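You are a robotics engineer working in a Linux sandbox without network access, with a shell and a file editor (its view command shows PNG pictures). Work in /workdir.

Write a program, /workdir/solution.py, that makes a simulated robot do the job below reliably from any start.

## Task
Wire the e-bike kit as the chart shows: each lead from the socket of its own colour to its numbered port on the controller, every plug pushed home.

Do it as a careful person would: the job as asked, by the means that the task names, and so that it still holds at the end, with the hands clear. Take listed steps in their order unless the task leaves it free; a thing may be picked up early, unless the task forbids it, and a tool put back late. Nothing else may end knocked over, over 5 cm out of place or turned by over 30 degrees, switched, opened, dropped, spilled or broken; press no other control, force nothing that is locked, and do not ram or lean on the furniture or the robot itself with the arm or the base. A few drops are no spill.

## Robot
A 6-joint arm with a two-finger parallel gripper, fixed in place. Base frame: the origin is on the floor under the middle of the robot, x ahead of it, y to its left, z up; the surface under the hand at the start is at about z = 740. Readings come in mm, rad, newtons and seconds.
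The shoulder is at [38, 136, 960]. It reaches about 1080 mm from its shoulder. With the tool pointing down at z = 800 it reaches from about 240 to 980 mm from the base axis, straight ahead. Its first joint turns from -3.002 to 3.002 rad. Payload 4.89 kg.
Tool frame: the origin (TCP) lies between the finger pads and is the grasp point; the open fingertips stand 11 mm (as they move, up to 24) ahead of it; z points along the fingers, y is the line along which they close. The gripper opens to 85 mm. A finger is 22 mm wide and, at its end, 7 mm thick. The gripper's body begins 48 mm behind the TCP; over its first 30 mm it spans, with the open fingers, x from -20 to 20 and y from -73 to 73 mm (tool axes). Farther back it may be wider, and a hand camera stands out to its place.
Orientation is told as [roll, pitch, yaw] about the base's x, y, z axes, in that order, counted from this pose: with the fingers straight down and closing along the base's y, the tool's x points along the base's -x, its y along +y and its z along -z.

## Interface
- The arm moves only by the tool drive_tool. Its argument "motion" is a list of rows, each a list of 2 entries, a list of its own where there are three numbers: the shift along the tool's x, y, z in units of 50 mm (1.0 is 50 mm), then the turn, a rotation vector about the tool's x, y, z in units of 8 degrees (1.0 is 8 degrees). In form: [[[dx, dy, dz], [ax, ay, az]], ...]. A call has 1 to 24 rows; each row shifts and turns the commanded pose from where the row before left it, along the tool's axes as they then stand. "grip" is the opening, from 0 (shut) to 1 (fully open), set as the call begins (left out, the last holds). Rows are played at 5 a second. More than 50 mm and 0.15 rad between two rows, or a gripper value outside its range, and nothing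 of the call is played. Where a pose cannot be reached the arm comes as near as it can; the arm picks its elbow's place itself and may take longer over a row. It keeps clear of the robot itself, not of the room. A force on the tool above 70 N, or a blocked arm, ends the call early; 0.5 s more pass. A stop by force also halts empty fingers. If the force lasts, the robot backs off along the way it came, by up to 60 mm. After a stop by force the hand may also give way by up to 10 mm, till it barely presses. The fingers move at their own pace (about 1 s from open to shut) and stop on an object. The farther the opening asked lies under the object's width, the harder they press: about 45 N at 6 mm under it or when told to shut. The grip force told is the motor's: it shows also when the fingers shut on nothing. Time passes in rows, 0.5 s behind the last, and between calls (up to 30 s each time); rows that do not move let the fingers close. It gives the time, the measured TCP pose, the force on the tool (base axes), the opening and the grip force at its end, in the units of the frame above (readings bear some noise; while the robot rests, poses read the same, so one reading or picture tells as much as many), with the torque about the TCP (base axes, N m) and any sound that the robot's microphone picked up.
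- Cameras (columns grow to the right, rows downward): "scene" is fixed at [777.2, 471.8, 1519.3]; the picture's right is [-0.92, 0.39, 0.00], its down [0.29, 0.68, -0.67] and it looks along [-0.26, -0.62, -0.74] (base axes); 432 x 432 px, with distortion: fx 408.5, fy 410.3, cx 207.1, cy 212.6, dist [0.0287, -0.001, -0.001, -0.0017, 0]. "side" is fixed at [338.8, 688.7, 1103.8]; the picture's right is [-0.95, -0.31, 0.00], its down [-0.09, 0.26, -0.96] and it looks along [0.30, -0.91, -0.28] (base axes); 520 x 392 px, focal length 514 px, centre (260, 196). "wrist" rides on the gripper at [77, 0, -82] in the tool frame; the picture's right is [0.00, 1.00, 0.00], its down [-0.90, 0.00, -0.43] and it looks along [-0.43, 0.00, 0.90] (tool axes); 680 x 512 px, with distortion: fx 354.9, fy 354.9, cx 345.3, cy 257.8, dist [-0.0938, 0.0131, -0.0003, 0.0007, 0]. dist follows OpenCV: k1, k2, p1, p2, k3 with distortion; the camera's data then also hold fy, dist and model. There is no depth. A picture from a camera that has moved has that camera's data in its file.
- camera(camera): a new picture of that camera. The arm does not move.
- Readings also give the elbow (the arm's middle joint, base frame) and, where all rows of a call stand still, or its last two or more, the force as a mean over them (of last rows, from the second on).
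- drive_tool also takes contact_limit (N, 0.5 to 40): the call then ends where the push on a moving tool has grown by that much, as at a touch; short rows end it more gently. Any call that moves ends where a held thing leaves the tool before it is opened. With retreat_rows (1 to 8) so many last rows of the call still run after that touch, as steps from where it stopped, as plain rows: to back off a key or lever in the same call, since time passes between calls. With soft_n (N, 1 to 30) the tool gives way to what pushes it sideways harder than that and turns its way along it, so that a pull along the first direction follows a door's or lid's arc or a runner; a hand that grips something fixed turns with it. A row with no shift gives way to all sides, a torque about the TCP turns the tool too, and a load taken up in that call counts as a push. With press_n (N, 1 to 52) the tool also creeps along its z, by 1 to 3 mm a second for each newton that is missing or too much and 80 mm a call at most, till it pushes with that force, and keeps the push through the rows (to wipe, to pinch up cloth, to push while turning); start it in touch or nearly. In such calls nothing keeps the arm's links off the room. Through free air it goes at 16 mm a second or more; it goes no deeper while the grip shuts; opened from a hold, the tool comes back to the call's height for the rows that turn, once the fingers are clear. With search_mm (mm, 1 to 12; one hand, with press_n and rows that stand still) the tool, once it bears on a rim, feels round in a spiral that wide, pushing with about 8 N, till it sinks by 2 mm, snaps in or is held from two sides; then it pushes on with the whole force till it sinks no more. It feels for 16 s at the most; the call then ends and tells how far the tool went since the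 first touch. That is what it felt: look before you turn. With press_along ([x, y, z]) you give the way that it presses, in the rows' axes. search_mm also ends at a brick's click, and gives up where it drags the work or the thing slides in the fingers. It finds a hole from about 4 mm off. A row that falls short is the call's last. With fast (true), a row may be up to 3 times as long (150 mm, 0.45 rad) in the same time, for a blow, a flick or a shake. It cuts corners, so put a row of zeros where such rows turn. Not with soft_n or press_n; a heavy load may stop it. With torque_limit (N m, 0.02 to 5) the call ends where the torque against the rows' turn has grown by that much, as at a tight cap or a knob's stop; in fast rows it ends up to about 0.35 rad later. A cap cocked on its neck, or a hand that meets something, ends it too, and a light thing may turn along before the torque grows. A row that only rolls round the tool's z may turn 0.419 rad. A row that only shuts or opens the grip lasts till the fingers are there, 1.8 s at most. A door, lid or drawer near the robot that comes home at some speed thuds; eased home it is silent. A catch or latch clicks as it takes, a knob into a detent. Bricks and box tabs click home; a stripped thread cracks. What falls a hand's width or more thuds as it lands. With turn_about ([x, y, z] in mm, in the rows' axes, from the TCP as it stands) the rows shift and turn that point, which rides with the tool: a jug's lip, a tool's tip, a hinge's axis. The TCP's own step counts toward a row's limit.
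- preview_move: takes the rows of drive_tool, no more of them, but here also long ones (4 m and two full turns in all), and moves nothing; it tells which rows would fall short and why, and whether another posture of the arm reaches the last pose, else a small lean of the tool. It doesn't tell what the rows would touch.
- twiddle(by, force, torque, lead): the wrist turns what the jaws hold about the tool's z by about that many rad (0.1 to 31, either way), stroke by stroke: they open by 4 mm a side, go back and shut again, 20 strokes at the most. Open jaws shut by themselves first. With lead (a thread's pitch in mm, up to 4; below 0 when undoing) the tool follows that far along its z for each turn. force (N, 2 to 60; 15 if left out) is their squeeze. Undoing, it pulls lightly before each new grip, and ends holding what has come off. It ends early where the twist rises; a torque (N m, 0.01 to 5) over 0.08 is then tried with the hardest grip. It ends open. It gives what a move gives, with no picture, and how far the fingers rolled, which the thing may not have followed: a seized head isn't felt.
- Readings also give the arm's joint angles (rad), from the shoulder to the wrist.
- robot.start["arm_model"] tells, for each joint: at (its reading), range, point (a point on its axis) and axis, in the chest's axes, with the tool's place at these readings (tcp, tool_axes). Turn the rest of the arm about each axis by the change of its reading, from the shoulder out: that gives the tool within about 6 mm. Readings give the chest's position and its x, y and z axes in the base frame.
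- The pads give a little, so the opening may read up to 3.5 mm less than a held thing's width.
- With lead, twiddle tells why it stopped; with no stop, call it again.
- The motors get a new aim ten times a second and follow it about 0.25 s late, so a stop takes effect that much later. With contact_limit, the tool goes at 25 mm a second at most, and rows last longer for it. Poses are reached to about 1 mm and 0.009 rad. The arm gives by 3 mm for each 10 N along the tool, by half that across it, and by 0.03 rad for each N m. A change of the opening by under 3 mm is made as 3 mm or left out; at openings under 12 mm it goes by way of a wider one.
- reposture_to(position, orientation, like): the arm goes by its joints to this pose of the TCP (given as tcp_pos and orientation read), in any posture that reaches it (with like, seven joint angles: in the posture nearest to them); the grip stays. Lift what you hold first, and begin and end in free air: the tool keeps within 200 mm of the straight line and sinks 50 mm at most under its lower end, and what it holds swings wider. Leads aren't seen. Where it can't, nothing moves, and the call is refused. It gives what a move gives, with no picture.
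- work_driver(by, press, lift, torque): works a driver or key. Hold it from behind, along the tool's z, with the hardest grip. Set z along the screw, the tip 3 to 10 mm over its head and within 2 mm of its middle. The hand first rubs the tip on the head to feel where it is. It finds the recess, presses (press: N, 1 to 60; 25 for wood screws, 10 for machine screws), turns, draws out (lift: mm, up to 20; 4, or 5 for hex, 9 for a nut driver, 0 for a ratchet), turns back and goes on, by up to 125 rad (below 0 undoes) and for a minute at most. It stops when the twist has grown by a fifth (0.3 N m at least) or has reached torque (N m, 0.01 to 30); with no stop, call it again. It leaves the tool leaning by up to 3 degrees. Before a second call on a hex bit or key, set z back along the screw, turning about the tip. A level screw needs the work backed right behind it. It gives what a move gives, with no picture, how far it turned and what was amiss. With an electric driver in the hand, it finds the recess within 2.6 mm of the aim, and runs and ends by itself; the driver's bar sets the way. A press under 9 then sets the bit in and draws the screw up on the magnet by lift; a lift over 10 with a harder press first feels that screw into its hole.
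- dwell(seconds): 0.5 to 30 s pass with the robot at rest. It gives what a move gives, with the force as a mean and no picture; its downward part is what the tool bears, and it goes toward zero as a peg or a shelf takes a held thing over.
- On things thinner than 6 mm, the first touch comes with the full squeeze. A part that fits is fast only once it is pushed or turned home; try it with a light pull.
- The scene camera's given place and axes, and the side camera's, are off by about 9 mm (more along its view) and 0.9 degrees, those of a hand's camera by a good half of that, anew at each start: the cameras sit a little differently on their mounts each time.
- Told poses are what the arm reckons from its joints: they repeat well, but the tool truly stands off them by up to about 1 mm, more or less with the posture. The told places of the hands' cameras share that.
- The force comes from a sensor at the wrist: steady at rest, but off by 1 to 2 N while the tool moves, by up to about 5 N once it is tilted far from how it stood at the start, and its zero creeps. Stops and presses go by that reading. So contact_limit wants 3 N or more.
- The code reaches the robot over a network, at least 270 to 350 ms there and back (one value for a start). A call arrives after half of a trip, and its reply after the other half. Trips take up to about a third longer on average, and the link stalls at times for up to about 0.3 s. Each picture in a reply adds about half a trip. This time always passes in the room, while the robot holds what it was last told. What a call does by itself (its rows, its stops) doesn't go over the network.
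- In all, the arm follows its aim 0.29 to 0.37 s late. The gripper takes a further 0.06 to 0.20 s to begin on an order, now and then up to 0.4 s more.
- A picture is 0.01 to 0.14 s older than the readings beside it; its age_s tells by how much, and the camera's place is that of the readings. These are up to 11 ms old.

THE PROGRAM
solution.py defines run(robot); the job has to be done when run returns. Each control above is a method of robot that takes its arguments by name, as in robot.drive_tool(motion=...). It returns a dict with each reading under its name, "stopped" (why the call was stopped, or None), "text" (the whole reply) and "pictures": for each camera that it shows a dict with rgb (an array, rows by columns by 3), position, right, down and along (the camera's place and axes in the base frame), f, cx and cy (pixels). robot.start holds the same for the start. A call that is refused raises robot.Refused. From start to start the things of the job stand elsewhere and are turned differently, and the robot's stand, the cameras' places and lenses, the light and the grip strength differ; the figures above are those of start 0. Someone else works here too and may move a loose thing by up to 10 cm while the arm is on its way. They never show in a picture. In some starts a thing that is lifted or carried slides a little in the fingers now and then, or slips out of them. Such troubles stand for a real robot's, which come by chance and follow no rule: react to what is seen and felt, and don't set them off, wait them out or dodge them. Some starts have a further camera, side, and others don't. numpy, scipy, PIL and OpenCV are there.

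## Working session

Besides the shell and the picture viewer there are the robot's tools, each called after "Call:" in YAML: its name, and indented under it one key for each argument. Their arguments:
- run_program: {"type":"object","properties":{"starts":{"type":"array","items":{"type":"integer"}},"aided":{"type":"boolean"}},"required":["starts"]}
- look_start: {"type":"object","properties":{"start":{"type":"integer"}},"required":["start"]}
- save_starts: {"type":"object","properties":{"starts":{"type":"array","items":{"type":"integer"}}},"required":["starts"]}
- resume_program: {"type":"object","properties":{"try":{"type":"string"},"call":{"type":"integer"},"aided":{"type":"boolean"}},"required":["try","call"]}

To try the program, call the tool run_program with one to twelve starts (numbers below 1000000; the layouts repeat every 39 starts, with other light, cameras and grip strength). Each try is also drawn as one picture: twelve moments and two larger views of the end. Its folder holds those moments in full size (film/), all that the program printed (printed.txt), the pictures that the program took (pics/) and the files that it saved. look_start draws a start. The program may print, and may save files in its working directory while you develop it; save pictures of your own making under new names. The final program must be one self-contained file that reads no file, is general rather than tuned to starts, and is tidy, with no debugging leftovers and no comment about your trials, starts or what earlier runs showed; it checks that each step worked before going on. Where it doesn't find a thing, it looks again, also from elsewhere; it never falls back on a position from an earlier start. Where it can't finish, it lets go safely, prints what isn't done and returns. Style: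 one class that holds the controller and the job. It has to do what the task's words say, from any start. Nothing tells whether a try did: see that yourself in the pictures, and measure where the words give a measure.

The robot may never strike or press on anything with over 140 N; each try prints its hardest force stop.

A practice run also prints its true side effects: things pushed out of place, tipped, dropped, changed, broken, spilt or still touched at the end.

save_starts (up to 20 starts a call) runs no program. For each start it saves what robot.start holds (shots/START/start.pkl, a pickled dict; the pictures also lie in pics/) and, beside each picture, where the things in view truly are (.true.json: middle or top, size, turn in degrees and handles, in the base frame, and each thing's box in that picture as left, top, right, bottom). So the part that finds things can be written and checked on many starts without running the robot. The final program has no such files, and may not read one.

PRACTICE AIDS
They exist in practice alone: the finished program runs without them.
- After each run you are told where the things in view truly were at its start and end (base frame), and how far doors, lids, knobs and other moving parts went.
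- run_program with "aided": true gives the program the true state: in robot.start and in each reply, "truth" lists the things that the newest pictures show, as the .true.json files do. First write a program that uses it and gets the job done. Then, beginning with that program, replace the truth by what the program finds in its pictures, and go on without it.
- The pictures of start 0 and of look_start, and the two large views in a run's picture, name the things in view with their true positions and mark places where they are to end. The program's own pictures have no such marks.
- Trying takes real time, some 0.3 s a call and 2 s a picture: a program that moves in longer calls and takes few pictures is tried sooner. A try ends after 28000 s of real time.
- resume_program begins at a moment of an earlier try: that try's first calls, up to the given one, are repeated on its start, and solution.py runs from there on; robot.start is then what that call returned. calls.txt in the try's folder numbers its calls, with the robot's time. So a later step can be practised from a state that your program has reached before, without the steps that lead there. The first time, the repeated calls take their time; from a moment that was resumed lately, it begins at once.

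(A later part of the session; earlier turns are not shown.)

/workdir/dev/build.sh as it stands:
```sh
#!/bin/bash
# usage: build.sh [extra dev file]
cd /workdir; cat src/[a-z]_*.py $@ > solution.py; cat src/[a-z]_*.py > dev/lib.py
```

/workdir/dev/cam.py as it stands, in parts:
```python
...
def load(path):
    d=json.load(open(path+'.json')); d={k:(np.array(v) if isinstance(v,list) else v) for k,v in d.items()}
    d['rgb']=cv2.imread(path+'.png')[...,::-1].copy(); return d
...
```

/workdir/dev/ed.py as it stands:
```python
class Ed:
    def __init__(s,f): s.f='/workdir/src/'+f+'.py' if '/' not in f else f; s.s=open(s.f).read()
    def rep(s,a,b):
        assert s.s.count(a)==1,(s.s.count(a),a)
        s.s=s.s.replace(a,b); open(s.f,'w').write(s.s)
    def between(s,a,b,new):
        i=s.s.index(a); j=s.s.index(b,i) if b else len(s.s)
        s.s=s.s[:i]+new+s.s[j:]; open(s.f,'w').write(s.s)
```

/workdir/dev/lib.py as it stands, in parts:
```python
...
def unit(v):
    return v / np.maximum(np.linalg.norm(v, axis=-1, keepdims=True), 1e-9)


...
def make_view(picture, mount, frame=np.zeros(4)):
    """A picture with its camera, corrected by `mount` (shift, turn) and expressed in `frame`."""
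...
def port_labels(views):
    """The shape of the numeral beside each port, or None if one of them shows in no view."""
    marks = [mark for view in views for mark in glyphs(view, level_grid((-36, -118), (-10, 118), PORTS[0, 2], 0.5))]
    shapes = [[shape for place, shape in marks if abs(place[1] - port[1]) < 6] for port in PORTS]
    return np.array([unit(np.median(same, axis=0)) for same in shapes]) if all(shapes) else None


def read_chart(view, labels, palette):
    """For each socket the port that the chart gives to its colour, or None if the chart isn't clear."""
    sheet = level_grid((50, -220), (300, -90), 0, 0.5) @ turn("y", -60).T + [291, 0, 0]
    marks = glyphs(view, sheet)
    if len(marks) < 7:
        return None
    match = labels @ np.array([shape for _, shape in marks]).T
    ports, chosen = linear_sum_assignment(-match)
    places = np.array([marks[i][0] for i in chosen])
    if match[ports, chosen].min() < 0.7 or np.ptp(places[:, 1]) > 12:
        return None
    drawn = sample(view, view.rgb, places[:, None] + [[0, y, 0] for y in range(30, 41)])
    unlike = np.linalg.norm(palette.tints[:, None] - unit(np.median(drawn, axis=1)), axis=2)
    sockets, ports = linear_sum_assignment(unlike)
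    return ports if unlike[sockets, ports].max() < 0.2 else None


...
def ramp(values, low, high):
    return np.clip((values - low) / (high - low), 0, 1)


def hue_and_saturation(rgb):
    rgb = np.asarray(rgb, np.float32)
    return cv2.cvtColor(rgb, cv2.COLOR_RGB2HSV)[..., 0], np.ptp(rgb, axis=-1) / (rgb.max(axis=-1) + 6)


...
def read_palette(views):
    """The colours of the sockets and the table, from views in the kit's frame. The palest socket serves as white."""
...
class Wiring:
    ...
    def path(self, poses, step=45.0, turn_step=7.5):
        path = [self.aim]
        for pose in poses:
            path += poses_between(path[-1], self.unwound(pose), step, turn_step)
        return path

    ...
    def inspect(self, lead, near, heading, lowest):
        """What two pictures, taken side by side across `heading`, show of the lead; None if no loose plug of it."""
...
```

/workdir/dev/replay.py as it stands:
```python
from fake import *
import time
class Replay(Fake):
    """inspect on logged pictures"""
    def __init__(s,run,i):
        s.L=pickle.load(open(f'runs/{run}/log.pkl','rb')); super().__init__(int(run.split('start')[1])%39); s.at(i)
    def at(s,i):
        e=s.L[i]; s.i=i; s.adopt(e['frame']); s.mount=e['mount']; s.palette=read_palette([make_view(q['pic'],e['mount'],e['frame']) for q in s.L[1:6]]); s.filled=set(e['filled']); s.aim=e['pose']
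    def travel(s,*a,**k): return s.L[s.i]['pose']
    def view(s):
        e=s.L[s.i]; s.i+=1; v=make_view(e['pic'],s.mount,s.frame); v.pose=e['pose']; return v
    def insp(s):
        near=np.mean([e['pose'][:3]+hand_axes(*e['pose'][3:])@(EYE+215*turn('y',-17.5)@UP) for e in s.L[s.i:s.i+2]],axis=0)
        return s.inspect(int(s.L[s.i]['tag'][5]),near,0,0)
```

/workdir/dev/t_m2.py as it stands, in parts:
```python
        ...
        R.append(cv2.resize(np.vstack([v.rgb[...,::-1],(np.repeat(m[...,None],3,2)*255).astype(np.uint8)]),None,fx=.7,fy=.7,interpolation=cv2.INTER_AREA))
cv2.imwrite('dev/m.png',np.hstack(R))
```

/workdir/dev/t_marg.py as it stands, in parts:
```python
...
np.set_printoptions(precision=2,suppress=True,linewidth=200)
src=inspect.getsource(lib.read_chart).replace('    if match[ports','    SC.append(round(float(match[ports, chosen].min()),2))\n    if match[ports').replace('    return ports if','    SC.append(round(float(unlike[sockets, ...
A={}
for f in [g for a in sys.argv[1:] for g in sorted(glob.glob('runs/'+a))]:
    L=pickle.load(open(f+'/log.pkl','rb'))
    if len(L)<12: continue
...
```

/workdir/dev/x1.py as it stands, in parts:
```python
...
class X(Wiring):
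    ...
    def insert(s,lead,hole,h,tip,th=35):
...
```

```bash
cd /workdir && cat src/a_geo.py src/c_arm.py; cat dev/x2.py; cat dev/fake.py
```

```text
import itertools
from types import SimpleNamespace

import cv2
import numpy as np
from scipy import ndimage
from scipy.optimize import least_squares, linear_sum_assignment
from scipy.spatial.transform import Rotation

# The kit, in mm. Its frame lies on the table under the middle port: x towards the sockets, z up.
PORTS = np.array([[0.0, 96.0 - 32.0 * i, 46.0] for i in range(7)])
SOCKETS = np.array([[105.0, 156.0 - 52.0 * i, 34.0] for i in range(7)])
HOLES = np.vstack([PORTS, SOCKETS])
FITTINGS = np.array([
    [(-47, -190, 0), (283, 190, 12)],       # board
    [(-37, -123, 0), (29, 123, 46)],        # controller
    [(91, -170, 0), (119, 170, 34)],        # sockets
    [(155, -178, 0), (195, 75, 30)],        # rear light and sensors
    [(226, -192, 0), (266, 192, 84)],       # handlebar
    [(216, -14, 60), (276, 28, 112)],       # lamp
    [(214, 68, 60), (266, 138, 99)],        # display
    [(192, 150, 52), (230, 178, 80)],       # brake lever's hinge
    [(188, 165, 55), (203, 239, 71)],       # brake lever
    *[[(281 + 25 * i, -220, 0), (470, 220, 43 * (i + 1))] for i in range(6)]], float)   # leaning chart
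WIRED_SPACE = np.array([(-25, -200, 0), (190, 230, 175)], float)        # what the loops of wired leads take up
UP = np.array([0.0, 0.0, 1.0])
TABLE = 740.0   # roughly the table's height over the floor
PLUG_RADIUS, PLUG_HALF, PIN_RADIUS, CABLE_RADIUS = 5.5, 24.0, 2.5, 2.2
SEAT = 10.0     # how deep a plug's tip sits when it is home
CRUISE = 230.0  # the hand's height at which it passes over the wired leads
HANG = 335.0    # the hand's height at which a held lead hangs clear of the table
FALL = 75.0     # how far to the side of its port a lead's loose end comes down
WORK_SPOTS = np.array([(-125, -60), (-125, -130), (-125, 10)])      # on the table in front of the board
PARK_SPOTS = np.array([(x, y) for x in (-130, -80, -30, 20, 70) for y in (-360, 360)])      # beside it

# The hand, in mm in the tool's frame.
HAND_DOWN = np.diag([-1.0, 1.0, -1.0])
EYE = np.array([77.0, 0.0, -82.0])
FINGER_END, FINGER_HALF = 23.5, 11.0
HAND_BALLS = np.array([(86, 12, -97, 20), (86, -12, -97, 20), (55, 0, -110, 16), (-35, 15, -97, 22), (-35, -15, -97, 22),
                       (0, 0, -115, 45), (0, 0, -170, 44), (0, 42, -62, 22), (0, -42, -62, 22), (0, 0, -70, 26),
                       (0, 35, -35, 18), (0, -35, -35, 18), (0, 13, -10, 12), (0, -13, -10, 12)], float)
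OPEN_GRIPPER = np.array([[(-12, 41, -30), (12, 52, 12)], [(-12, -52, -30), (12, -41, 12)], [(-15, 40, -60), (15, 70, -26)],
                         [(-15, -70, -60), (15, -40, -26)], [(-20, -75, -70), (20, 75, -50)]], float)


# ---------------------------------------------------------------- geometry

def turn(axis, degrees):
    return Rotation.from_euler(axis, degrees, degrees=True).as_matrix()


def unit(v):
    return v / np.maximum(np.linalg.norm(v, axis=-1, keepdims=True), 1e-9)


def wrap(degrees):
    return (degrees + 180.0) % 360.0 - 180.0


def direction(heading, pitch=0.0):
    """Unit vector of a heading about z and a pitch below the level, in degrees."""
    h, p = np.radians(heading), np.radians(pitch)
    return np.array([np.cos(h) * np.cos(p), np.sin(h) * np.cos(p), -np.sin(p)])


def hand_axes(heading, tilt, roll=0.0):
    """Tool axes with the camera's side towards `heading` and the fingers swung that way by `tilt`."""
    return turn("ZYX", [heading + 180.0, tilt, roll]) @ HAND_DOWN


def hand_angles(axes):
    """The heading, tilt and roll of tool axes."""
    return Rotation.from_matrix(axes @ HAND_DOWN).as_euler("ZYX", degrees=True) + [180, 0, 0]


def pose_with(point, at, heading, tilt, roll=0.0):
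    """The pose (x, y, z, heading, tilt, roll) that brings a point of the tool's frame to `at`."""
    return np.r_[at - hand_axes(heading, tilt, roll) @ point, heading, tilt, roll]


def shifted(pose, by):
    return np.r_[pose[:3] + by, pose[3:]]


def box(x, y, z):
    return np.array([x, y, z], float).T


def corners(bounds):
    return np.array(list(itertools.product(*bounds.T)))


def placed(frame, points):
    """Points of a frame (x, y, z, yaw) in the axes that the frame is given in."""
    return np.asarray(points, float) @ turn("z", frame[3]).T + frame[:3]


def level_grid(low, high, z, step=1.0):
    x, y = np.meshgrid(np.arange(low[0], high[0], step), np.arange(low[1], high[1], step), indexing="ij")
    return np.stack([x, y, np.full_like(x, z)], axis=-1)


# ---------------------------------------------------------------- pictures

def make_view(picture, mount, frame=np.zeros(4)):
    """A picture with its camera, corrected by `mount` (shift, turn) and expressed in `frame`."""
    u, _, vt = np.linalg.svd(np.array([picture["right"], picture["down"], picture["along"]]).T)
    axes, back = u @ vt, turn("z", -frame[3])
    return SimpleNamespace(
        picture=picture, rgb=picture["rgb"],
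        eye=back @ (np.array(picture["position"]) + axes @ mount[:3] - frame[:3]),
        axes=back @ axes @ Rotation.from_rotvec(mount[3:]).as_matrix(),
        focal=np.array([picture["f"], picture.get("fy", picture["f"])]),
        centre=np.array([picture["cx"], picture["cy"]]),
        dist=np.array(picture.get("dist", np.zeros(5)), float))


def project(view, points):
    q = (points - view.eye) @ view.axes
    depth = np.maximum(q[..., 2], 1.0)
    x, y = np.clip(q[..., 0] / depth, -3, 3), np.clip(q[..., 1] / depth, -3, 3)
    k1, k2, p1, p2, k3 = view.dist
    r2 = np.minimum(x * x + y * y, 2.5)
    gain = 1 + r2 * (k1 + r2 * (k2 + r2 * k3))
    u = x * gain + 2 * p1 * x * y + p2 * (r2 + 2 * x * x)
    v = y * gain + 2 * p2 * x * y + p1 * (r2 + 2 * y * y)
    return np.stack([u, v], axis=-1) * view.focal + view.centre


def sample(view, image, points):
    """The image's values where a 2-D array of points shows in the view; zero outside of it."""
    return cv2.remap(np.asarray(image, np.float32), project(view, points).astype(np.float32), None, cv2.INTER_LINEAR)


def peaks(score, floor, size):
    cells = np.argwhere((score == ndimage.maximum_filter(score, size)) & (score > floor))
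    return cells[np.argsort(-score[tuple(cells.T)])]


# ---------------------------------------------------------------- the board

def dark_spots(view, grid, dark, light):
    """How much darker than all around it a ring of radii `dark` is, at each point of a 1 mm grid."""
    level = np.log(sample(view, view.rgb.max(axis=2), grid) + 8.0)
    x, y = np.mgrid[-15:16, -15:16]
    radius, sector = np.hypot(x, y), (np.degrees(np.arctan2(y, x)) % 360) // 60

    def mean(mask):
        return cv2.filter2D(level, -1, (mask / mask.sum()).astype(np.float32))

    around = [mean((radius >= light[0]) & (radius <= light[1]) & (sector == k)) for k in range(6)]
    return np.clip(np.min(around, axis=0) - mean((radius >= dark[0]) & (radius <= dark[1])), 0, 0.6)


def find_board(view, low, high, table_z, yaws):
    """The frame (x, y, z, yaw), near the table's height, at which the pattern of holes fits the picture best; or None."""
    ports = dark_spots(view, level_grid(low, high, table_z + PORTS[0, 2]), (4.5, 8), (10.5, 13))
    sockets = dark_spots(view, level_grid(low, high, table_z + SOCKETS[0, 2]), (0, 2.5), (6, 10))
    seeds = peaks(ports, 0.25, 15)[:150]
    maps = np.array([ndimage.maximum_filter(m, 5) + 0.2 * m for m in (ports, sockets)])
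    best, best_score = None, 4.5
    for yaw, scale, port in itertools.product(yaws, np.linspace(0.9, 1.1, 15), range(7 if len(seeds) else 0)):
        offsets = scale * (HOLES - HOLES[port]) @ turn("z", yaw).T
        cells = np.clip(np.round(seeds[:, None] + offsets[:, :2]).astype(int), 0, np.array(ports.shape) - 1)
        scores = maps[np.arange(14) // 7, cells[..., 0], cells[..., 1]].sum(axis=1)
        if scores.max() > best_score:
            middle = np.r_[low + seeds[scores.argmax()], table_z] + PORTS[3] + offsets[3]
            best, best_score = np.r_[view.eye + (middle - view.eye) / scale - PORTS[3], yaw], scores.max()
    return best


def centre_hole(view, hole, is_port):
    """The middle of the round mark near `hole`, on that hole's level, or None if it doesn't show whole."""
    radius = 9.0 if is_port else 3.4
    angles = np.linspace(0, 2 * np.pi, 36, endpoint=False)
    spokes = np.stack([np.cos(angles), np.sin(angles), 0 * angles], axis=1)
    level = np.log(view.rgb.max(axis=2) + 20.0)
    hole = np.array(hole, float)
    for reach in (3.3, 2.5, 1.8):
        radii = np.arange(radius - reach, radius + reach, 0.05)
        profile = sample(view, level, hole + spokes[:, None] * radii[:, None])
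        slope = ndimage.gaussian_filter1d(profile, 10, axis=1, order=1, mode="nearest")
        edge = radii[slope.argmax(axis=1)]
        design, weight = np.c_[spokes[:, :2], np.ones(36)], np.ones(36)
        for _ in range(6):
            circle = np.linalg.lstsq(design * weight[:, None], edge * weight, rcond=None)[0]
            miss = np.abs(design @ circle - edge)
            weight = 1 / np.hypot(1, miss / 0.3)
        hole[:2] += circle[:2]
    whole = (miss < 0.4).mean() > 0.75 and abs(circle[2] - radius) < 0.8 and np.hypot(*circle[:2]) < 0.4
    return hole if whole and np.median(slope.max(axis=1)) > 0.004 else None


def sight_holes(view, frame):
    """The picture, the numbers of the holes that show whole in it and their pixels; None if there are few."""
    near = find_board(view, frame[:2] - [140, 240], frame[:2] + [240, 240], frame[2], frame[3] + np.arange(-3, 3.1, 0.5))
    holes = [] if near is None else [centre_hole(view, hole, i < 7) for i, hole in enumerate(placed(near, HOLES))]
    numbers = [i for i, hole in enumerate(holes) if hole is not None]
    return (view.picture, numbers, project(view, np.array([holes[i] for i in numbers]))) if len(numbers) > 5 else None


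def shows_empty(view, hole):
    return dark_spots(view, level_grid(hole - 8, hole + 9, hole[2]), (0, 2), (4, 5))[7:10, 7:10].max() > 0.36


def calibrate(sightings, frame):
    """The hand camera's mounting error and the board's frame from (picture, hole numbers, pixels) sightings."""
    def misses(x):
        pixels = [(project(make_view(picture, x[:6], x[6:]), HOLES[ids]) - seen).ravel()
                  for picture, ids, seen in sightings]
        return np.concatenate(pixels + [x[:3] / 12.0, x[3:6] / 0.02])

    fit = least_squares(misses, np.r_[np.zeros(6), frame], loss="soft_l1", f_scale=0.6, x_scale="jac")
    return fit.x[:6], fit.x[6:], np.sqrt(np.mean(fit.fun ** 2))


# ---------------------------------------------------------------- the arm

def arm_build(start):
    """The arm's lengths and joint ranges, from the model that the robot tells."""
    model = start["arm_model"]
    chest = np.array(start["chest axes"]).T
    point, across = np.array(model["point"]), np.array(model["axis"][1])

    def length(a, b):
        return np.linalg.norm(np.cross(point[b] - point[a], across))

    return SimpleNamespace(
        root=start["chest position"] + chest @ point[0], upper=length(1, 3), fore=length(3, 4),
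        wrist=(point[5] - point[6]) @ model["axis"][5], hand=(model["tcp"] - point[5]) @ model["axis"][6],
        aside=(point[5] - point[0]) @ across, crank=(point[5] - point[4]) @ across,
        roll=np.degrees(model["range"][6][1]))


def arm_posture(arm, tcp, axes):
    """Where the wrist's joints stand for a tool pose, the reach to spare (mm) and the last joint's angle."""
    centre = tcp - arm.hand * axes[:, 2]
    x, y, _ = centre - arm.root
    swing = np.degrees(np.arctan2(y, x) - np.arcsin(arm.aside / max(np.hypot(x, y), arm.aside)))
    left = direction(swing + 90)
    link = unit(np.cross(axes[:, 2], left))
    second = centre - arm.wrist * link
    first = second - arm.crank * left
    return SimpleNamespace(
        joints=np.array([first, second, centre]), swing=swing, out=(first - arm.root) @ direction(swing),
        spare=arm.upper + arm.fore - np.linalg.norm(first - arm.root),
        roll=np.degrees(np.arctan2(link @ axes[:, 1], -link @ axes[:, 0])))


def clearance(balls, boxes):
    """The least gap between balls (x, y, z, radius) and boxes (low, high)."""
    outside = np.maximum(boxes[:, 0] - balls[:, None, :3], balls[:, None, :3] - boxes[:, 1])
    return (np.linalg.norm(np.maximum(outside, 0), axis=-1) - balls[:, 3:]).min()


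def poses_between(start, end, step, turn_step):
    change = end - start
    count = max(1.0, np.linalg.norm(change[:3]) / step, np.linalg.norm(change[3:]) / turn_step)
    return list(np.linspace(start, end, int(np.ceil(count)) + 1)[1:])


def motion_rows(poses):
    """The rows that lead from each pose to the next."""
    rows = []
    for here, there in zip(poses, poses[1:]):
        axes = hand_axes(*here[3:])
        swing = Rotation.from_matrix(axes.T @ hand_axes(*there[3:])).as_rotvec(degrees=True)
        rows.append([((there - here)[:3] @ axes / 50).tolist(), (swing / 8).tolist()])
    return rows

import pickle,time,traceback,sys
N='red green purple blue white yellow orange'.split()
class X(Wiring):
    def __init__(s,r): super().__init__(r); s.log=[]; s.tag=''; s.lead=0; s.rounds=0
    def picture(s):
        p=super().picture(); s.log.append(dict(pic=p,tag=s.tag,pose=s.pose(),frame=s.frame,mount=s.mount,pal=s.palette,held=s.held,filled=set(s.filled),truth=s.reading.get('truth'))); return p
    def tr(s,lead): return [(np.round((t['centre']-s.frame[:3])@turn('z',s.frame[3])).astype(int).tolist(),t['tilt']) for t in s.reading.get('truth',[]) if t['name']==N[lead]+' plug'] or ''
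    def say(s,*a): print(f"[{s.reading['time']:.0f} p{len(s.log)}]",*a)
    def learn_chart(s,v): super().learn_chart(v); s.say(s.frame,s.mount[:3],s.chart)
    def inspect(s,lead,*a):
        s.lead=lead; s.tag=f'insp {lead}'; S=super().inspect(lead,*a); s.tag='look'
        s.say(N[lead],*([f"{p.centre} h{p.heading:.0f} p{p.pitch:.0f} s{p.score:.2f} c{p.curl}"+(f" {p.lanes[3]}" if p.lanes[3].max()>0 else '') for p in S.plugs]+[len(S.thin),S.covers or ''] if S else ['NONE']),s.tr(lead)); return S
    def move(s,*p,**o):
        try: r=super().move(*p,**o)
        except Setback: s.say('  stop',s.pose(),'aim',p[-1],s.reading['opening'],s.reading['wrist_force']); raise
        c=o.get('contact_limit',0)
        if c>=7: s.say('  push',c,r,'depth %.1f'%(p[-1][2]+30-s.pose()[2]),(s.pose()-p[-1])[:2],s.reading['wrist_force'],'snap' in s.reading['text'],s.tr(s.lead))
        elif 'search_mm' in o: s.say('  FEEL',o['search_mm'],(p[-1]-s.pose())[:3],str(s.reading['stopped'])[18:40],s.tr(s.lead))
        elif c in (4,5) and r and s.held is None: s.say('  CAUGHT',s.pose(),s.reading['wrist_force'])
        k=str(s.reading['stopped']).split(': ')[-1][:30]
        if k not in KNOWN: KNOWN.add(k); s.say('  STOPTEXT',s.reading['stopped'],o)
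        if 'thud' in s.reading['text']: s.say('  THUD')
        return r
    def take(s,lead,g,firmly):
        p=super().take(lead,g,firmly)
        if p: s.say('held' if firmly else 'HELD',s.aim,s.held.tip,round(s.held.angle,1),s.reading['opening'],'c',s.curl[lead])
        return p
    def lay_down(s,spots): s.say('lay',spots[0]); super().lay_down(spots)
    def plug_in(s,hole,h):
        s.tag=f'over {s.lead} {hole}'; s.picture(); s.tag='look'
        s.say('over',hole,h,s.tr(s.lead)); super().plug_in(hole,h)
    def unplug(s,hole): s.say('UNPLUG',hole); super().unplug(hole); s.tag='unplugged'; s.picture(); s.tag='look'; s.say('  out',s.reading['opening'])
    def recover(s):
        s.tag='setback'; s.picture(); s.tag='look'; s.say('recover',s.pose(),s.reading['opening']); super().recover()
    def advance(s,lead):
        if s.reading['time']>LIMIT: raise KeyError('time')
        super().advance(lead)
    def check(s):
        s.tag='check'; super().check(); s.say('check',len(s.filled)); s.tag='look'
LIMIT=1600; KNOWN={'None','the force on the tool changed '}
def run(robot):
    np.set_printoptions(precision=1,suppress=True,linewidth=250)
    s=X(robot)
    try: s.work()
    except Exception: print('Trace',traceback.format_exc(limit=-2)[-400:] if s.reading['time']<LIMIT else 'LIMIT')
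    s.say('END',len(s.filled)); pickle.dump(s.log,open('log.pkl','wb')); print(' '*3000)
import sys; sys.path.insert(0,'dev')
from lib import *
import pickle,json
np.set_printoptions(precision=0,suppress=True,linewidth=200)
F=pickle.load(open('dev/frames.pkl','rb'))
class Fake(Wiring):
    def __init__(s,n):
        super().__init__(SimpleNamespace(start=pickle.load(open(f'shots/{n}/start.pkl','rb')),Refused=KeyError)); s.adopt(F[n]); s.chart=[2,0,4,1,6,3,5]; s.reset()
    def reset(s): s.worst=np.array([999.]*4)
    def stats(s,p):
        q=s.posture(p); return np.array([s.gap(p),q.spare,q.out,s.arm.roll-abs(q.roll)])
    def playable(s,poses): return all(s.stats(p)[1:].min()>0 for p in s.path(poses))
    def move(s,*poses,**o):
        for p in s.path(poses,10): s.worst=np.minimum(s.worst,s.stats(p)); s.aim=p
```

```bash
cd /workdir && cat > dev/t_ch.py <<'E'
from fake import *
import glob,lib,inspect
np.set_printoptions(precision=0,suppress=True,linewidth=200)
src=inspect.getsource(lib.read_chart).replace('    unlike =','    SC.append(np.median(drawn,axis=1))\n    unlike =',1); lib.SC=[]; exec(src,vars(lib))
out=[];ims=[]
for f in [g for a in sys.argv[1:] for g in sorted(glob.glob('runs/'+a))]:
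    L=pickle.load(open(f+'/log.pkl','rb'))
    if len(L)<12: continue
    n=max(i for i,e in enumerate(L[:14]) if e['pal'] is None)+1; mount,frame=L[-1]['mount'],L[-1]['frame']
    out.append((f,[e['pic'] for e in L[1:n]],L[n]['pic'],mount,frame))
    W=[make_view(e['pic'],mount,frame) for e in L[1:n]]; lab=port_labels(W); lib.SC.clear(); pal=read_palette(W)
    lib.read_chart(make_view(L[n]['pic'],mount,frame),lab,pal)
    if lib.SC[0].max()>250:
        print(f); print(lib.SC[0][[2,0,4,1,6,3,5]].ravel()); print((200*pal.tints).ravel()); ims.append(L[n]['pic']['rgb'])
pickle.dump(out,open('dev/charts.pkl','wb'))
print(len(out),len(ims))
cv2.imwrite('dev/m.png',np.hstack(ims[:2])[...,::-1])
E
python3 dev/t_ch.py '019_*' '022_*' '028_*' '029_*'
```

```text
runs/019_start2345
[229.  52.  41.  59. 166.  59. 149.  72. 171.  60. 103. 195. 255. 240. 220. 254. 199.  24. 253. 111.  32.]
[187.  54.  45.  80. 168.  73. 126.  70. 138.  62.  93. 166. 123. 115. 108. 160. 120.  11. 185.  73.  18.]
runs/028_start100008
[254.  60.  49.  65. 184.  67. 164.  79. 190.  63. 108. 215. 253. 254. 242. 222. 167.  21. 239. 100.  29.]
[184.  59.  50.  87. 162.  78. 126.  71. 138.  62.  91. 167. 128. 114. 103. 162. 116.  14. 186.  71.  20.]
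runs/028_start100033
[218.  50.  39.  57. 165.  57. 148.  73. 171.  59. 104. 195. 255. 242. 221. 255. 202.  28. 254. 114.  32.]
[185.  59.  49.  83. 167.  74. 126.  72. 137.  60.  94. 166. 123. 116. 107. 158. 122.  11. 185.  75.  18.]
runs/029_start100097
[216.  53.  44.  53. 164.  60. 139.  70. 175.  54.  99. 198. 251. 241. 228. 247. 200.  27. 240. 109.  32.]
[185.  57.  51.  75. 169.  76. 119.  66. 146.  56.  89. 170. 123. 116. 107. 158. 121.  15. 184.  76.  22.]
runs/029_start3528
[254.  67.  52.  77. 190.  68. 169.  84. 185.  73. 116. 208. 253. 253. 234. 253. 213.  55. 252. 125.  44.]
[177.  71.  61.  86. 164.  75. 127.  71. 138.  66.  98. 161. 127. 116. 102. 161. 118.  12. 186.  72.  18.]
43 5
```

View /workdir/dev/m.png

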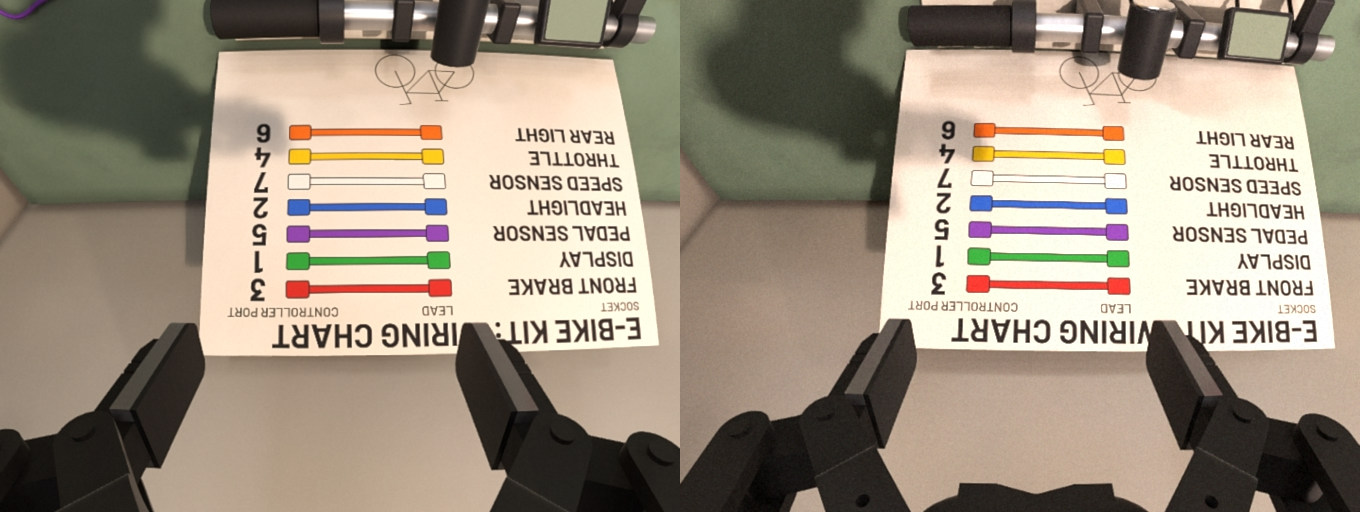

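```bash
cd /workdir && python3 - <<'E'
import sys; sys.path.insert(0,'dev')
from ed import Ed
Ed('b_chart').rep('''    unlike = np.linalg.norm(palette.tints[:, None] - unit(np.median(drawn, axis=1)), axis=2)
    sockets, ports = linear_sum_assignment(unlike)
    return ports if unlike[sockets, ports].max() < 0.2 else None
''','''    drawn = np.minimum(np.median(drawn, axis=1)[None] / palette.white, 255)
    unlike = np.abs(colour_wheel(palette.hue, palette.saturation)[:, None] - colour_wheel(*hue_and_saturation(drawn)))
    sockets, ports = linear_sum_assignment(unlike ** 2)
    return ports if unlike[sockets, ports].max() < 0.7 else None
''')
Ed('b_chart').rep('''def read_chart(''','''def colour_wheel(hue, saturation):
    """Colours as complex numbers: clear ones lie on the unit circle, pale ones near its middle."""
    return ramp(saturation, 0.1, 0.4) * np.exp(1j * np.radians(hue))


def read_chart(''')
Ed('b_see').rep("tints=unit(tints), ","")
E
dev/build.sh dev/x2.py; grep -n tints src/*; cat > dev/t_ch2.py <<'E'
from fake import *
import glob,lib,inspect
np.set_printoptions(precision=2,suppress=True,linewidth=200)
src=inspect.getsource(lib.read_chart).replace('    if match[ports','    SC.append(round(float(match[ports, chosen].min()),2))\n    if match[ports').replace('    return ports if','    SC.append(round(float(unlike[sockets, ports].max()),2)); SC.append(list(ports)==[2,0,4,1,6,3,5]); SC.append(unlike[sockets, ports])\n    return ports if'); lib.SC=[]; exec(src,vars(lib))
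A={}
for f,P,C,mount,frame in pickle.load(open('dev/charts.pkl','rb')):
    for gain,blur in ((1,0),(1.25,0),(1.45,0),(.7,.8)):
        def V(p):
            x=p['rgb']*gain; return make_view(dict(p,rgb=np.clip(cv2.GaussianBlur(x,(0,0),blur) if blur else x,0,255).astype(np.uint8)),mount,frame)
        W=[V(e) for e in P]; lab=port_labels(W); lib.SC.clear(); pal=read_palette(W)
        if lab is not None: lib.read_chart(V(C),lab,pal)
        if len(lib.SC)<3 or not lib.SC[2] or lib.SC[1]>.4: print(f,gain,lib.SC,pal)
        else: A.setdefault(gain,[]).append([*lib.SC[:2],pal.table])
for g,a in A.items(): print(g,len(a),'min',np.min(a,axis=0),'max',np.max(a,axis=0))
E
time python3 dev/t_ch2.py
```

```text
src/b_see.py:29:    tints = np.array([typical_colour(views, socket + ring) for socket in SOCKETS])
src/b_see.py:30:    pale = int(np.argmin(np.ptp(tints, axis=1)))
src/b_see.py:31:    white = tints[pale] / tints[pale].max()
src/b_see.py:32:    hue, saturation = hue_and_saturation(tints[None] / white)
runs/019_start91234 1.25 [0.97, 0.98, True, array([0.98, 0.04, 0.01, 0.01, 0.  , 0.1 , 0.06], dtype=float32)] namespace(pale=4, white=array([1.  , 0.98, 0.92], dtype=float32), hue=array([ 23.28, 123.76, 273.38, 223.38,   0.  ,  47.53,  21.27], dtype=float32), saturation=array([0.11, 0.53, 0.52, 0.73, 0.  , 0.89, 0.87], dtype=float32), table=np.float64(0.11545133590698242))
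runs/019_start91234 1.45 [0.98, 0.98, True, array([0.98, 0.02, 0.  , 0.02, 0.  , 0.22, 0.15], dtype=float32)] namespace(pale=4, white=array([1.  , 0.98, 0.92], dtype=float32), hue=array([ 21.61, 124.88, 272.9 , 223.56,   0.  ,  47.26,  21.11], dtype=float32), saturation=array([0.11, 0.56, 0.59, 0.75, 0.  , 0.89, 0.87], dtype=float32), table=np.float64(0.11193156242370605))
runs/029_start3528 1.45 [0.96, 0.46, True, array([0.17, 0.06, 0.46, 0.32, 0.  , 0.24, 0.37], dtype=float32)] namespace(pale=4, white=array([1.  , 0.87, 0.71], dtype=float32), hue=array([354.71, 128.33, 267.45, 223.74,   0.  ,  46.13,  21.16], dtype=float32), saturation=array([0.36, 0.66, 0.63, 0.75, 0.  , 0.9 , 0.86], dtype=float32), table=np.float64(0.08812832832336426))
1 43 min [0.95 0.01 0.1 ] max [0.98 0.12 0.14]
1.25 42 min [0.95 0.01 0.09] max [0.99 0.24 0.14]
1.45 41 min [0.93 0.03 0.08] max [0.99 0.3  0.15]
0.7 43 min [0.94 0.01 0.09] max [0.98 0.09 0.14]
real	0m30.260s
user	0m28.673s
sys	0m1.671s
```

```bash
cd /workdir && python3 - <<'E'
import sys; sys.path.insert(0,'dev')
from ed import Ed
Ed('b_see').rep('''    sound = colours[colours.max(axis=1) < 248]
''','''    alike = np.linalg.norm(unit(colours) - np.median(unit(colours), axis=0), axis=1) < 0.2
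    sound = colours[alike & (colours.max(axis=1) < 248)]
''')
E
dev/build.sh dev/x2.py; python3 dev/t_ch2.py; cat dev/t_gain.py; cat dev/odd.py
```

```text
runs/029_start3528 1.45 [0.96, 0.46, True, array([0.17, 0.08, 0.46, 0.33, 0.  , 0.24, 0.37], dtype=float32)] namespace(pale=4, white=array([1.  , 0.87, 0.71], dtype=float32), hue=array([354.71, 136.21, 267.45, 224.01,   0.  ,  46.13,  21.11], dtype=float32), saturation=array([0.36, 0.45, 0.63, 0.75, 0.  , 0.9 , 0.86], dtype=float32), table=np.float64(0.08812832832336426))
1 43 min [0.95 0.01 0.1 ] max [0.98 0.12 0.14]
1.25 43 min [0.95 0.01 0.09] max [0.99 0.24 0.14]
1.45 42 min [0.93 0.03 0.08] max [0.99 0.3  0.15]
0.7 43 min [0.94 0.01 0.09] max [0.98 0.09 0.14]
# scores of the logged best plug under changed exposure: old map / new map
from replay import *
import glob,lib,lib_old,re
N='red green purple blue white yellow orange'.split(); gain,blur=map(float,sys.argv[1:3]); new=lib.colour_map
for f in [g for a in sys.argv[3:] for g in sorted(glob.glob('runs/'+a))]:
    w=Replay(f[5:],9)
    for e in w.L:
        x=e['pic']['rgb']*gain; e['pic']['rgb']=np.clip(cv2.GaussianBlur(x,(0,0),blur) if blur else x,0,255).astype(np.uint8)
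    R={}
    for l in open(f+'/printed.txt'):
        m=re.match(r'\[\d+ p(\d+)\] (\w+) \[(.*?)\] h(\S+) p(\S+)',l)
        if m and m[2] in N:
            i=int(m[1])-2; lead=N.index(m[2]); c=np.array(m[3].split(),float); ax=direction(float(m[4]),float(m[5])); w.at(i); V=[w.view(),w.view()]; s=[]
            for cm in (lib_old.colour_map,new):
                lib.colour_map=cm; s.append(outline_scores(V,[w.lead_map(v,lead) for v in V],c[None],ax[None]).min())
            R.setdefault(m[2][0],[]).append((*s,i))
    print(f[5:].ljust(16),' '.join('%s %2.0f/%2.0f@%d'%(k,100*min(v)[0],100*min(q[1] for q in v),min(v,key=lambda q:q[1])[2]) for k,v in R.items()))
# prints only the unusual steps of runs
import sys,re,glob
for f in [g for a in sys.argv[1:] for g in sorted(glob.glob('runs/'+a+'/printed.txt'))]:
    print('\n==',f[5:-12]); blocks=[[]]; closed=False
    for l in open(f):
        l=re.sub(r' +',' ',l.replace('array','')).replace('[ ','[').strip()
        if not l: continue
        if closed and re.search(r'\] (red|green|purple|blue|white|yellow|orange|check) ',l): blocks.append([]); closed=False
        blocks[-1].append(l)
        if re.search(' push | lay | recover | check ',l): closed=True
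    for b in blocks:
        t=' '.join(b)
        if re.search('UNPLUG|Setback|NONE|CAUGHT|THUD|push 30|Trace|END|check',t) or t.count('FEEL')>1:
            for l in b:
                if not re.search('over|FEEL|NONE',l): l=re.sub(r'\[\(\[.*','',l)
                if 'push' in l and not re.search('push 30|FEEL',t): continue
                print(re.sub(r'(\d\d)\.\d?',r'\1',l).replace(' 5.5]',']').replace(' p-0','')[:150])
        else: print('H'*('HELD' in t)+'f'*('FEEL' in t) or '.',end='')
```

Call:
run_program:
  starts: [3528,100089,100008,91234]
  aided: true

```text
start 3528: the program ran to its end; ended at 930 s after 392 calls; force stops 0; side effects: none; picture: runs/030_start3528/film.png
truly, at the start (base frame, mm): red lead middle [557.0, -560.0, 743.0]; red plug middle [538.0, -465.0, 746.0], turned 0.0 degrees; red plug middle [578.0, -465.0, 746.0], turned 0.0 degrees; green lead middle [700.0, 171.0, 743.0]; green plug middle [680.0, 76.0, 746.0], turned 0.0 degrees; green plug middle [720.0, 76.0, 746.0], turned 1.0 degrees; purple lead middle [798.0, -531.0, 743.0]; purple plug middle [824.0, -438.0, 746.0], turned -27.0 degrees; purple plug middle [860.0, -456.0, 746.0], turned -27.0 degrees; blue lead middle [603.0, 187.0, 743.0]; blue plug middle [576.0, 94.0, 746.0], turned -3.0 degrees; blue plug middle [616.0, 91.0, 746.0], turned -3.0 degrees; white lead middle [936.0, 159.0, 743.0]; white plug middle [861.0, 97.0, 746.0], turned -39.0 degrees; white plug middle [892.0, 72.0, 746.0], turned -38.0 degrees; yellow lead middle [811.0, 211.0, 743.0]
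truly, at the end (base frame, mm): red lead middle [669.0, -54.0, 848.0]; red plug middle [742.0, -24.0, 788.0], turned 124.0 degrees; red plug middle [637.0, -148.0, 800.0], turned -10.0 degrees; green lead middle [701.0, -49.0, 873.0]; green plug middle [637.0, -84.0, 800.0], turned 171.0 degrees; green plug middle [742.0, -76.0, 788.0], turned -75.0 degrees; purple lead middle [682.0, -129.0, 850.0]; purple plug middle [742.0, -128.0, 788.0], turned 125.0 degrees; purple plug middle [637.0, -212.0, 800.0], turned -9.0 degrees; blue lead middle [721.0, -116.0, 852.0]; blue plug middle [637.0, -116.0, 800.0], turned 170.0 degrees; blue plug middle [742.0, -180.0, 788.0], turned -100.0 degrees; white lead middle [685.0, -218.0, 847.0]; white plug middle [742.0, -232.0, 788.0], turned -91.0 degrees; white plug middle [637.0, -276.0, 800.0], turned -169.0 degrees; yellow lead middle [718.0, -210.0, 866.0]

start 100089: the program ran to its end; ended at 901 s after 387 calls; force stops 0; side effects: none; picture: runs/030_start100089/film.png
truly, at the start (base frame, mm): red lead middle [433.0, -277.0, 743.0]; red plug middle [426.0, -180.0, 746.0], turned -7.0 degrees; red plug middle [466.0, -185.0, 746.0], turned -7.0 degrees; green lead middle [687.0, 369.0, 743.0]; green plug middle [636.0, 287.0, 746.0], turned -21.0 degrees; green plug middle [673.0, 273.0, 746.0], turned -19.0 degrees; purple lead middle [812.0, -371.0, 743.0]; purple plug middle [789.0, -277.0, 746.0], turned 3.0 degrees; purple plug middle [829.0, -275.0, 746.0], turned 3.0 degrees; blue lead middle [424.0, 260.0, 743.0]; blue plug middle [422.0, 163.0, 746.0], turned 12.0 degrees; blue plug middle [461.0, 170.0, 746.0], turned 11.0 degrees; white lead middle [863.0, 358.0, 743.0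]; white plug middle [815.0, 274.0, 746.0], turned -17.0 degrees; white plug middle [853.0, 261.0, 746.0], turned -17.0 degrees; yellow lead middle [736.0, 316.0, 743.0]
truly, at the end (base frame, mm): red lead middle [619.0, 96.0, 848.0]; red plug middle [692.0, 126.0, 788.0], turned 125.0 degrees; red plug middle [587.0, 2.0, 800.0], turned -10.0 degrees; green lead middle [651.0, 102.0, 873.0]; green plug middle [587.0, 66.0, 800.0], turned 171.0 degrees; green plug middle [692.0, 74.0, 788.0], turned -74.0 degrees; purple lead middle [633.0, 20.0, 850.0]; purple plug middle [692.0, 22.0, 788.0], turned 122.0 degrees; purple plug middle [587.0, -62.0, 800.0], turned -10.0 degrees; blue lead middle [671.0, 33.0, 848.0]; blue plug middle [587.0, 34.0, 800.0], turned 171.0 degrees; blue plug middle [692.0, -30.0, 788.0], turned -100.0 degrees; white lead middle [631.0, -68.0, 842.0]; white plug middle [692.0, -82.0, 788.0], turned -94.0 degrees; white plug middle [587.0, -126.0, 800.0], turned -169.0 degrees; yellow lead middle [670.0, -58.0, 863.0]

start 100008: the program ran to its end; ended at 938 s after 412 calls; force stops 0; side effects: none; picture: runs/030_start100008/film.png
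truly, at the start (base frame, mm): red lead middle [518.0, -480.0, 743.0]; red plug middle [448.0, -407.0, 746.0], turned 38.0 degrees; red plug middle [483.0, -395.0, 746.0], turned 36.0 degrees; green lead middle [584.0, 203.0, 743.0]; green plug middle [578.0, 106.0, 746.0], turned 9.0 degrees; green plug middle [618.0, 112.0, 746.0], turned 9.0 degrees; purple lead middle [687.0, -529.0, 743.0]; purple plug middle [705.0, -434.0, 746.0], turned -22.0 degrees; purple plug middle [742.0, -449.0, 746.0], turned -22.0 degrees; blue lead middle [451.0, 186.0, 743.0]; blue plug middle [410.0, 98.0, 746.0], turned -12.0 degrees; blue plug middle [449.0, 89.0, 746.0], turned -12.0 degrees; white lead middle [814.0, 188.0, 743.0]; white plug middle [744.0, 121.0, 746.0], turned -34.0 degrees; white plug middle [777.0, 98.0, 746.0], turned -34.0 degrees; yellow lead middle [681.0, 218.0, 743.0]
truly, at the end (base frame, mm): red lead middle [569.0, -54.0, 847.0]; red plug middle [642.0, -24.0, 788.0], turned 119.0 degrees; red plug middle [537.0, -148.0, 800.0], turned -9.0 degrees; green lead middle [601.0, -48.0, 873.0]; green plug middle [537.0, -84.0, 800.0], turned 171.0 degrees; green plug middle [642.0, -76.0, 788.0], turned -78.0 degrees; purple lead middle [582.0, -130.0, 850.0]; purple plug middle [642.0, -128.0, 788.0], turned 141.0 degrees; purple plug middle [537.0, -212.0, 800.0], turned -10.0 degrees; blue lead middle [621.0, -115.0, 851.0]; blue plug middle [537.0, -116.0, 800.0], turned 170.0 degrees; blue plug middle [642.0, -180.0, 788.0], turned -100.0 degrees; white lead middle [582.0, -218.0, 843.0]; white plug middle [642.0, -232.0, 788.0], turned -92.0 degrees; white plug middle [537.0, -276.0, 800.0], turned -169.0 degrees; yellow lead middle [619.0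, -211.0, 866.0]

start 91234: the program ran to its end; ended at 1093 s after 460 calls; force stops 0; side effects: none; picture: runs/030_start91234/film.png
truly, at the start (base frame, mm): red lead middle [704.0, -464.0, 743.0]; red plug middle [650.0, -383.0, 746.0], turned 22.0 degrees; red plug middle [687.0, -368.0, 746.0], turned 22.0 degrees; green lead middle [802.0, 201.0, 743.0]; green plug middle [781.0, 106.0, 746.0], turned -1.0 degrees; green plug middle [820.0, 105.0, 746.0], turned 0.0 degrees; purple lead middle [827.0, -559.0, 743.0]; purple plug middle [809.0, -464.0, 746.0], turned 5.0 degrees; purple plug middle [849.0, -465.0, 746.0], turned 3.0 degrees; blue lead middle [592.0, 118.0, 743.0]; blue plug middle [576.0, 22.0, 746.0], turned 3.0 degrees; blue plug middle [616.0, 24.0, 746.0], turned 3.0 degrees; white lead middle [988.0, 236.0, 743.0]; white plug middle [948.0, 147.0, 746.0], turned -12.0 degrees; white plug middle [987.0, 138.0, 746.0], turned -12.0 degrees; yellow lead middle [881.0, 227.0, 743.0]
truly, at the end (base frame, mm): red lead middle [771.0, -5.0, 849.0]; red plug middle [842.0, 26.0, 788.0], turned 122.0 degrees; red plug middle [737.0, -98.0, 800.0], turned -10.0 degrees; green lead middle [801.0, 3.0, 871.0]; green plug middle [737.0, -34.0, 800.0], turned 170.0 degrees; green plug middle [842.0, -26.0, 788.0], turned -77.0 degrees; purple lead middle [822.0, -111.0, 845.0]; purple plug middle [842.0, -78.0, 788.0], turned 126.0 degrees; purple plug middle [737.0, -162.0, 800.0], turned -10.0 degrees; blue lead middle [826.0, -83.0, 839.0]; blue plug middle [737.0, -66.0, 800.0], turned 170.0 degrees; blue plug middle [842.0, -130.0, 788.0], turned -110.0 degrees; white lead middle [783.0, -168.0, 837.0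]; white plug middle [842.0, -182.0, 788.0], turned -115.0 degrees; white plug middle [737.0, -226.0, 800.0], turned -170.0 degrees; yellow lead middle [820.0, -160.0, 864.0]
```

```bash
cd /workdir && python3 dev/odd.py '030_*'
```

```text
== 030_start100008
............H..[938 p58] check 14
All seven leads are wired.
[938 p58] END 14

== 030_start100089
..............[901 p56] check 14
All seven leads are wired.
[901 p56] END 14

== 030_start3528
..............[930 p56] check 14
All seven leads are wired.
[930 p56] END 14

== 030_start91234
....HH....H......[1092 p66] check 14
All seven leads are wired.
[1092 p66] END 14
```

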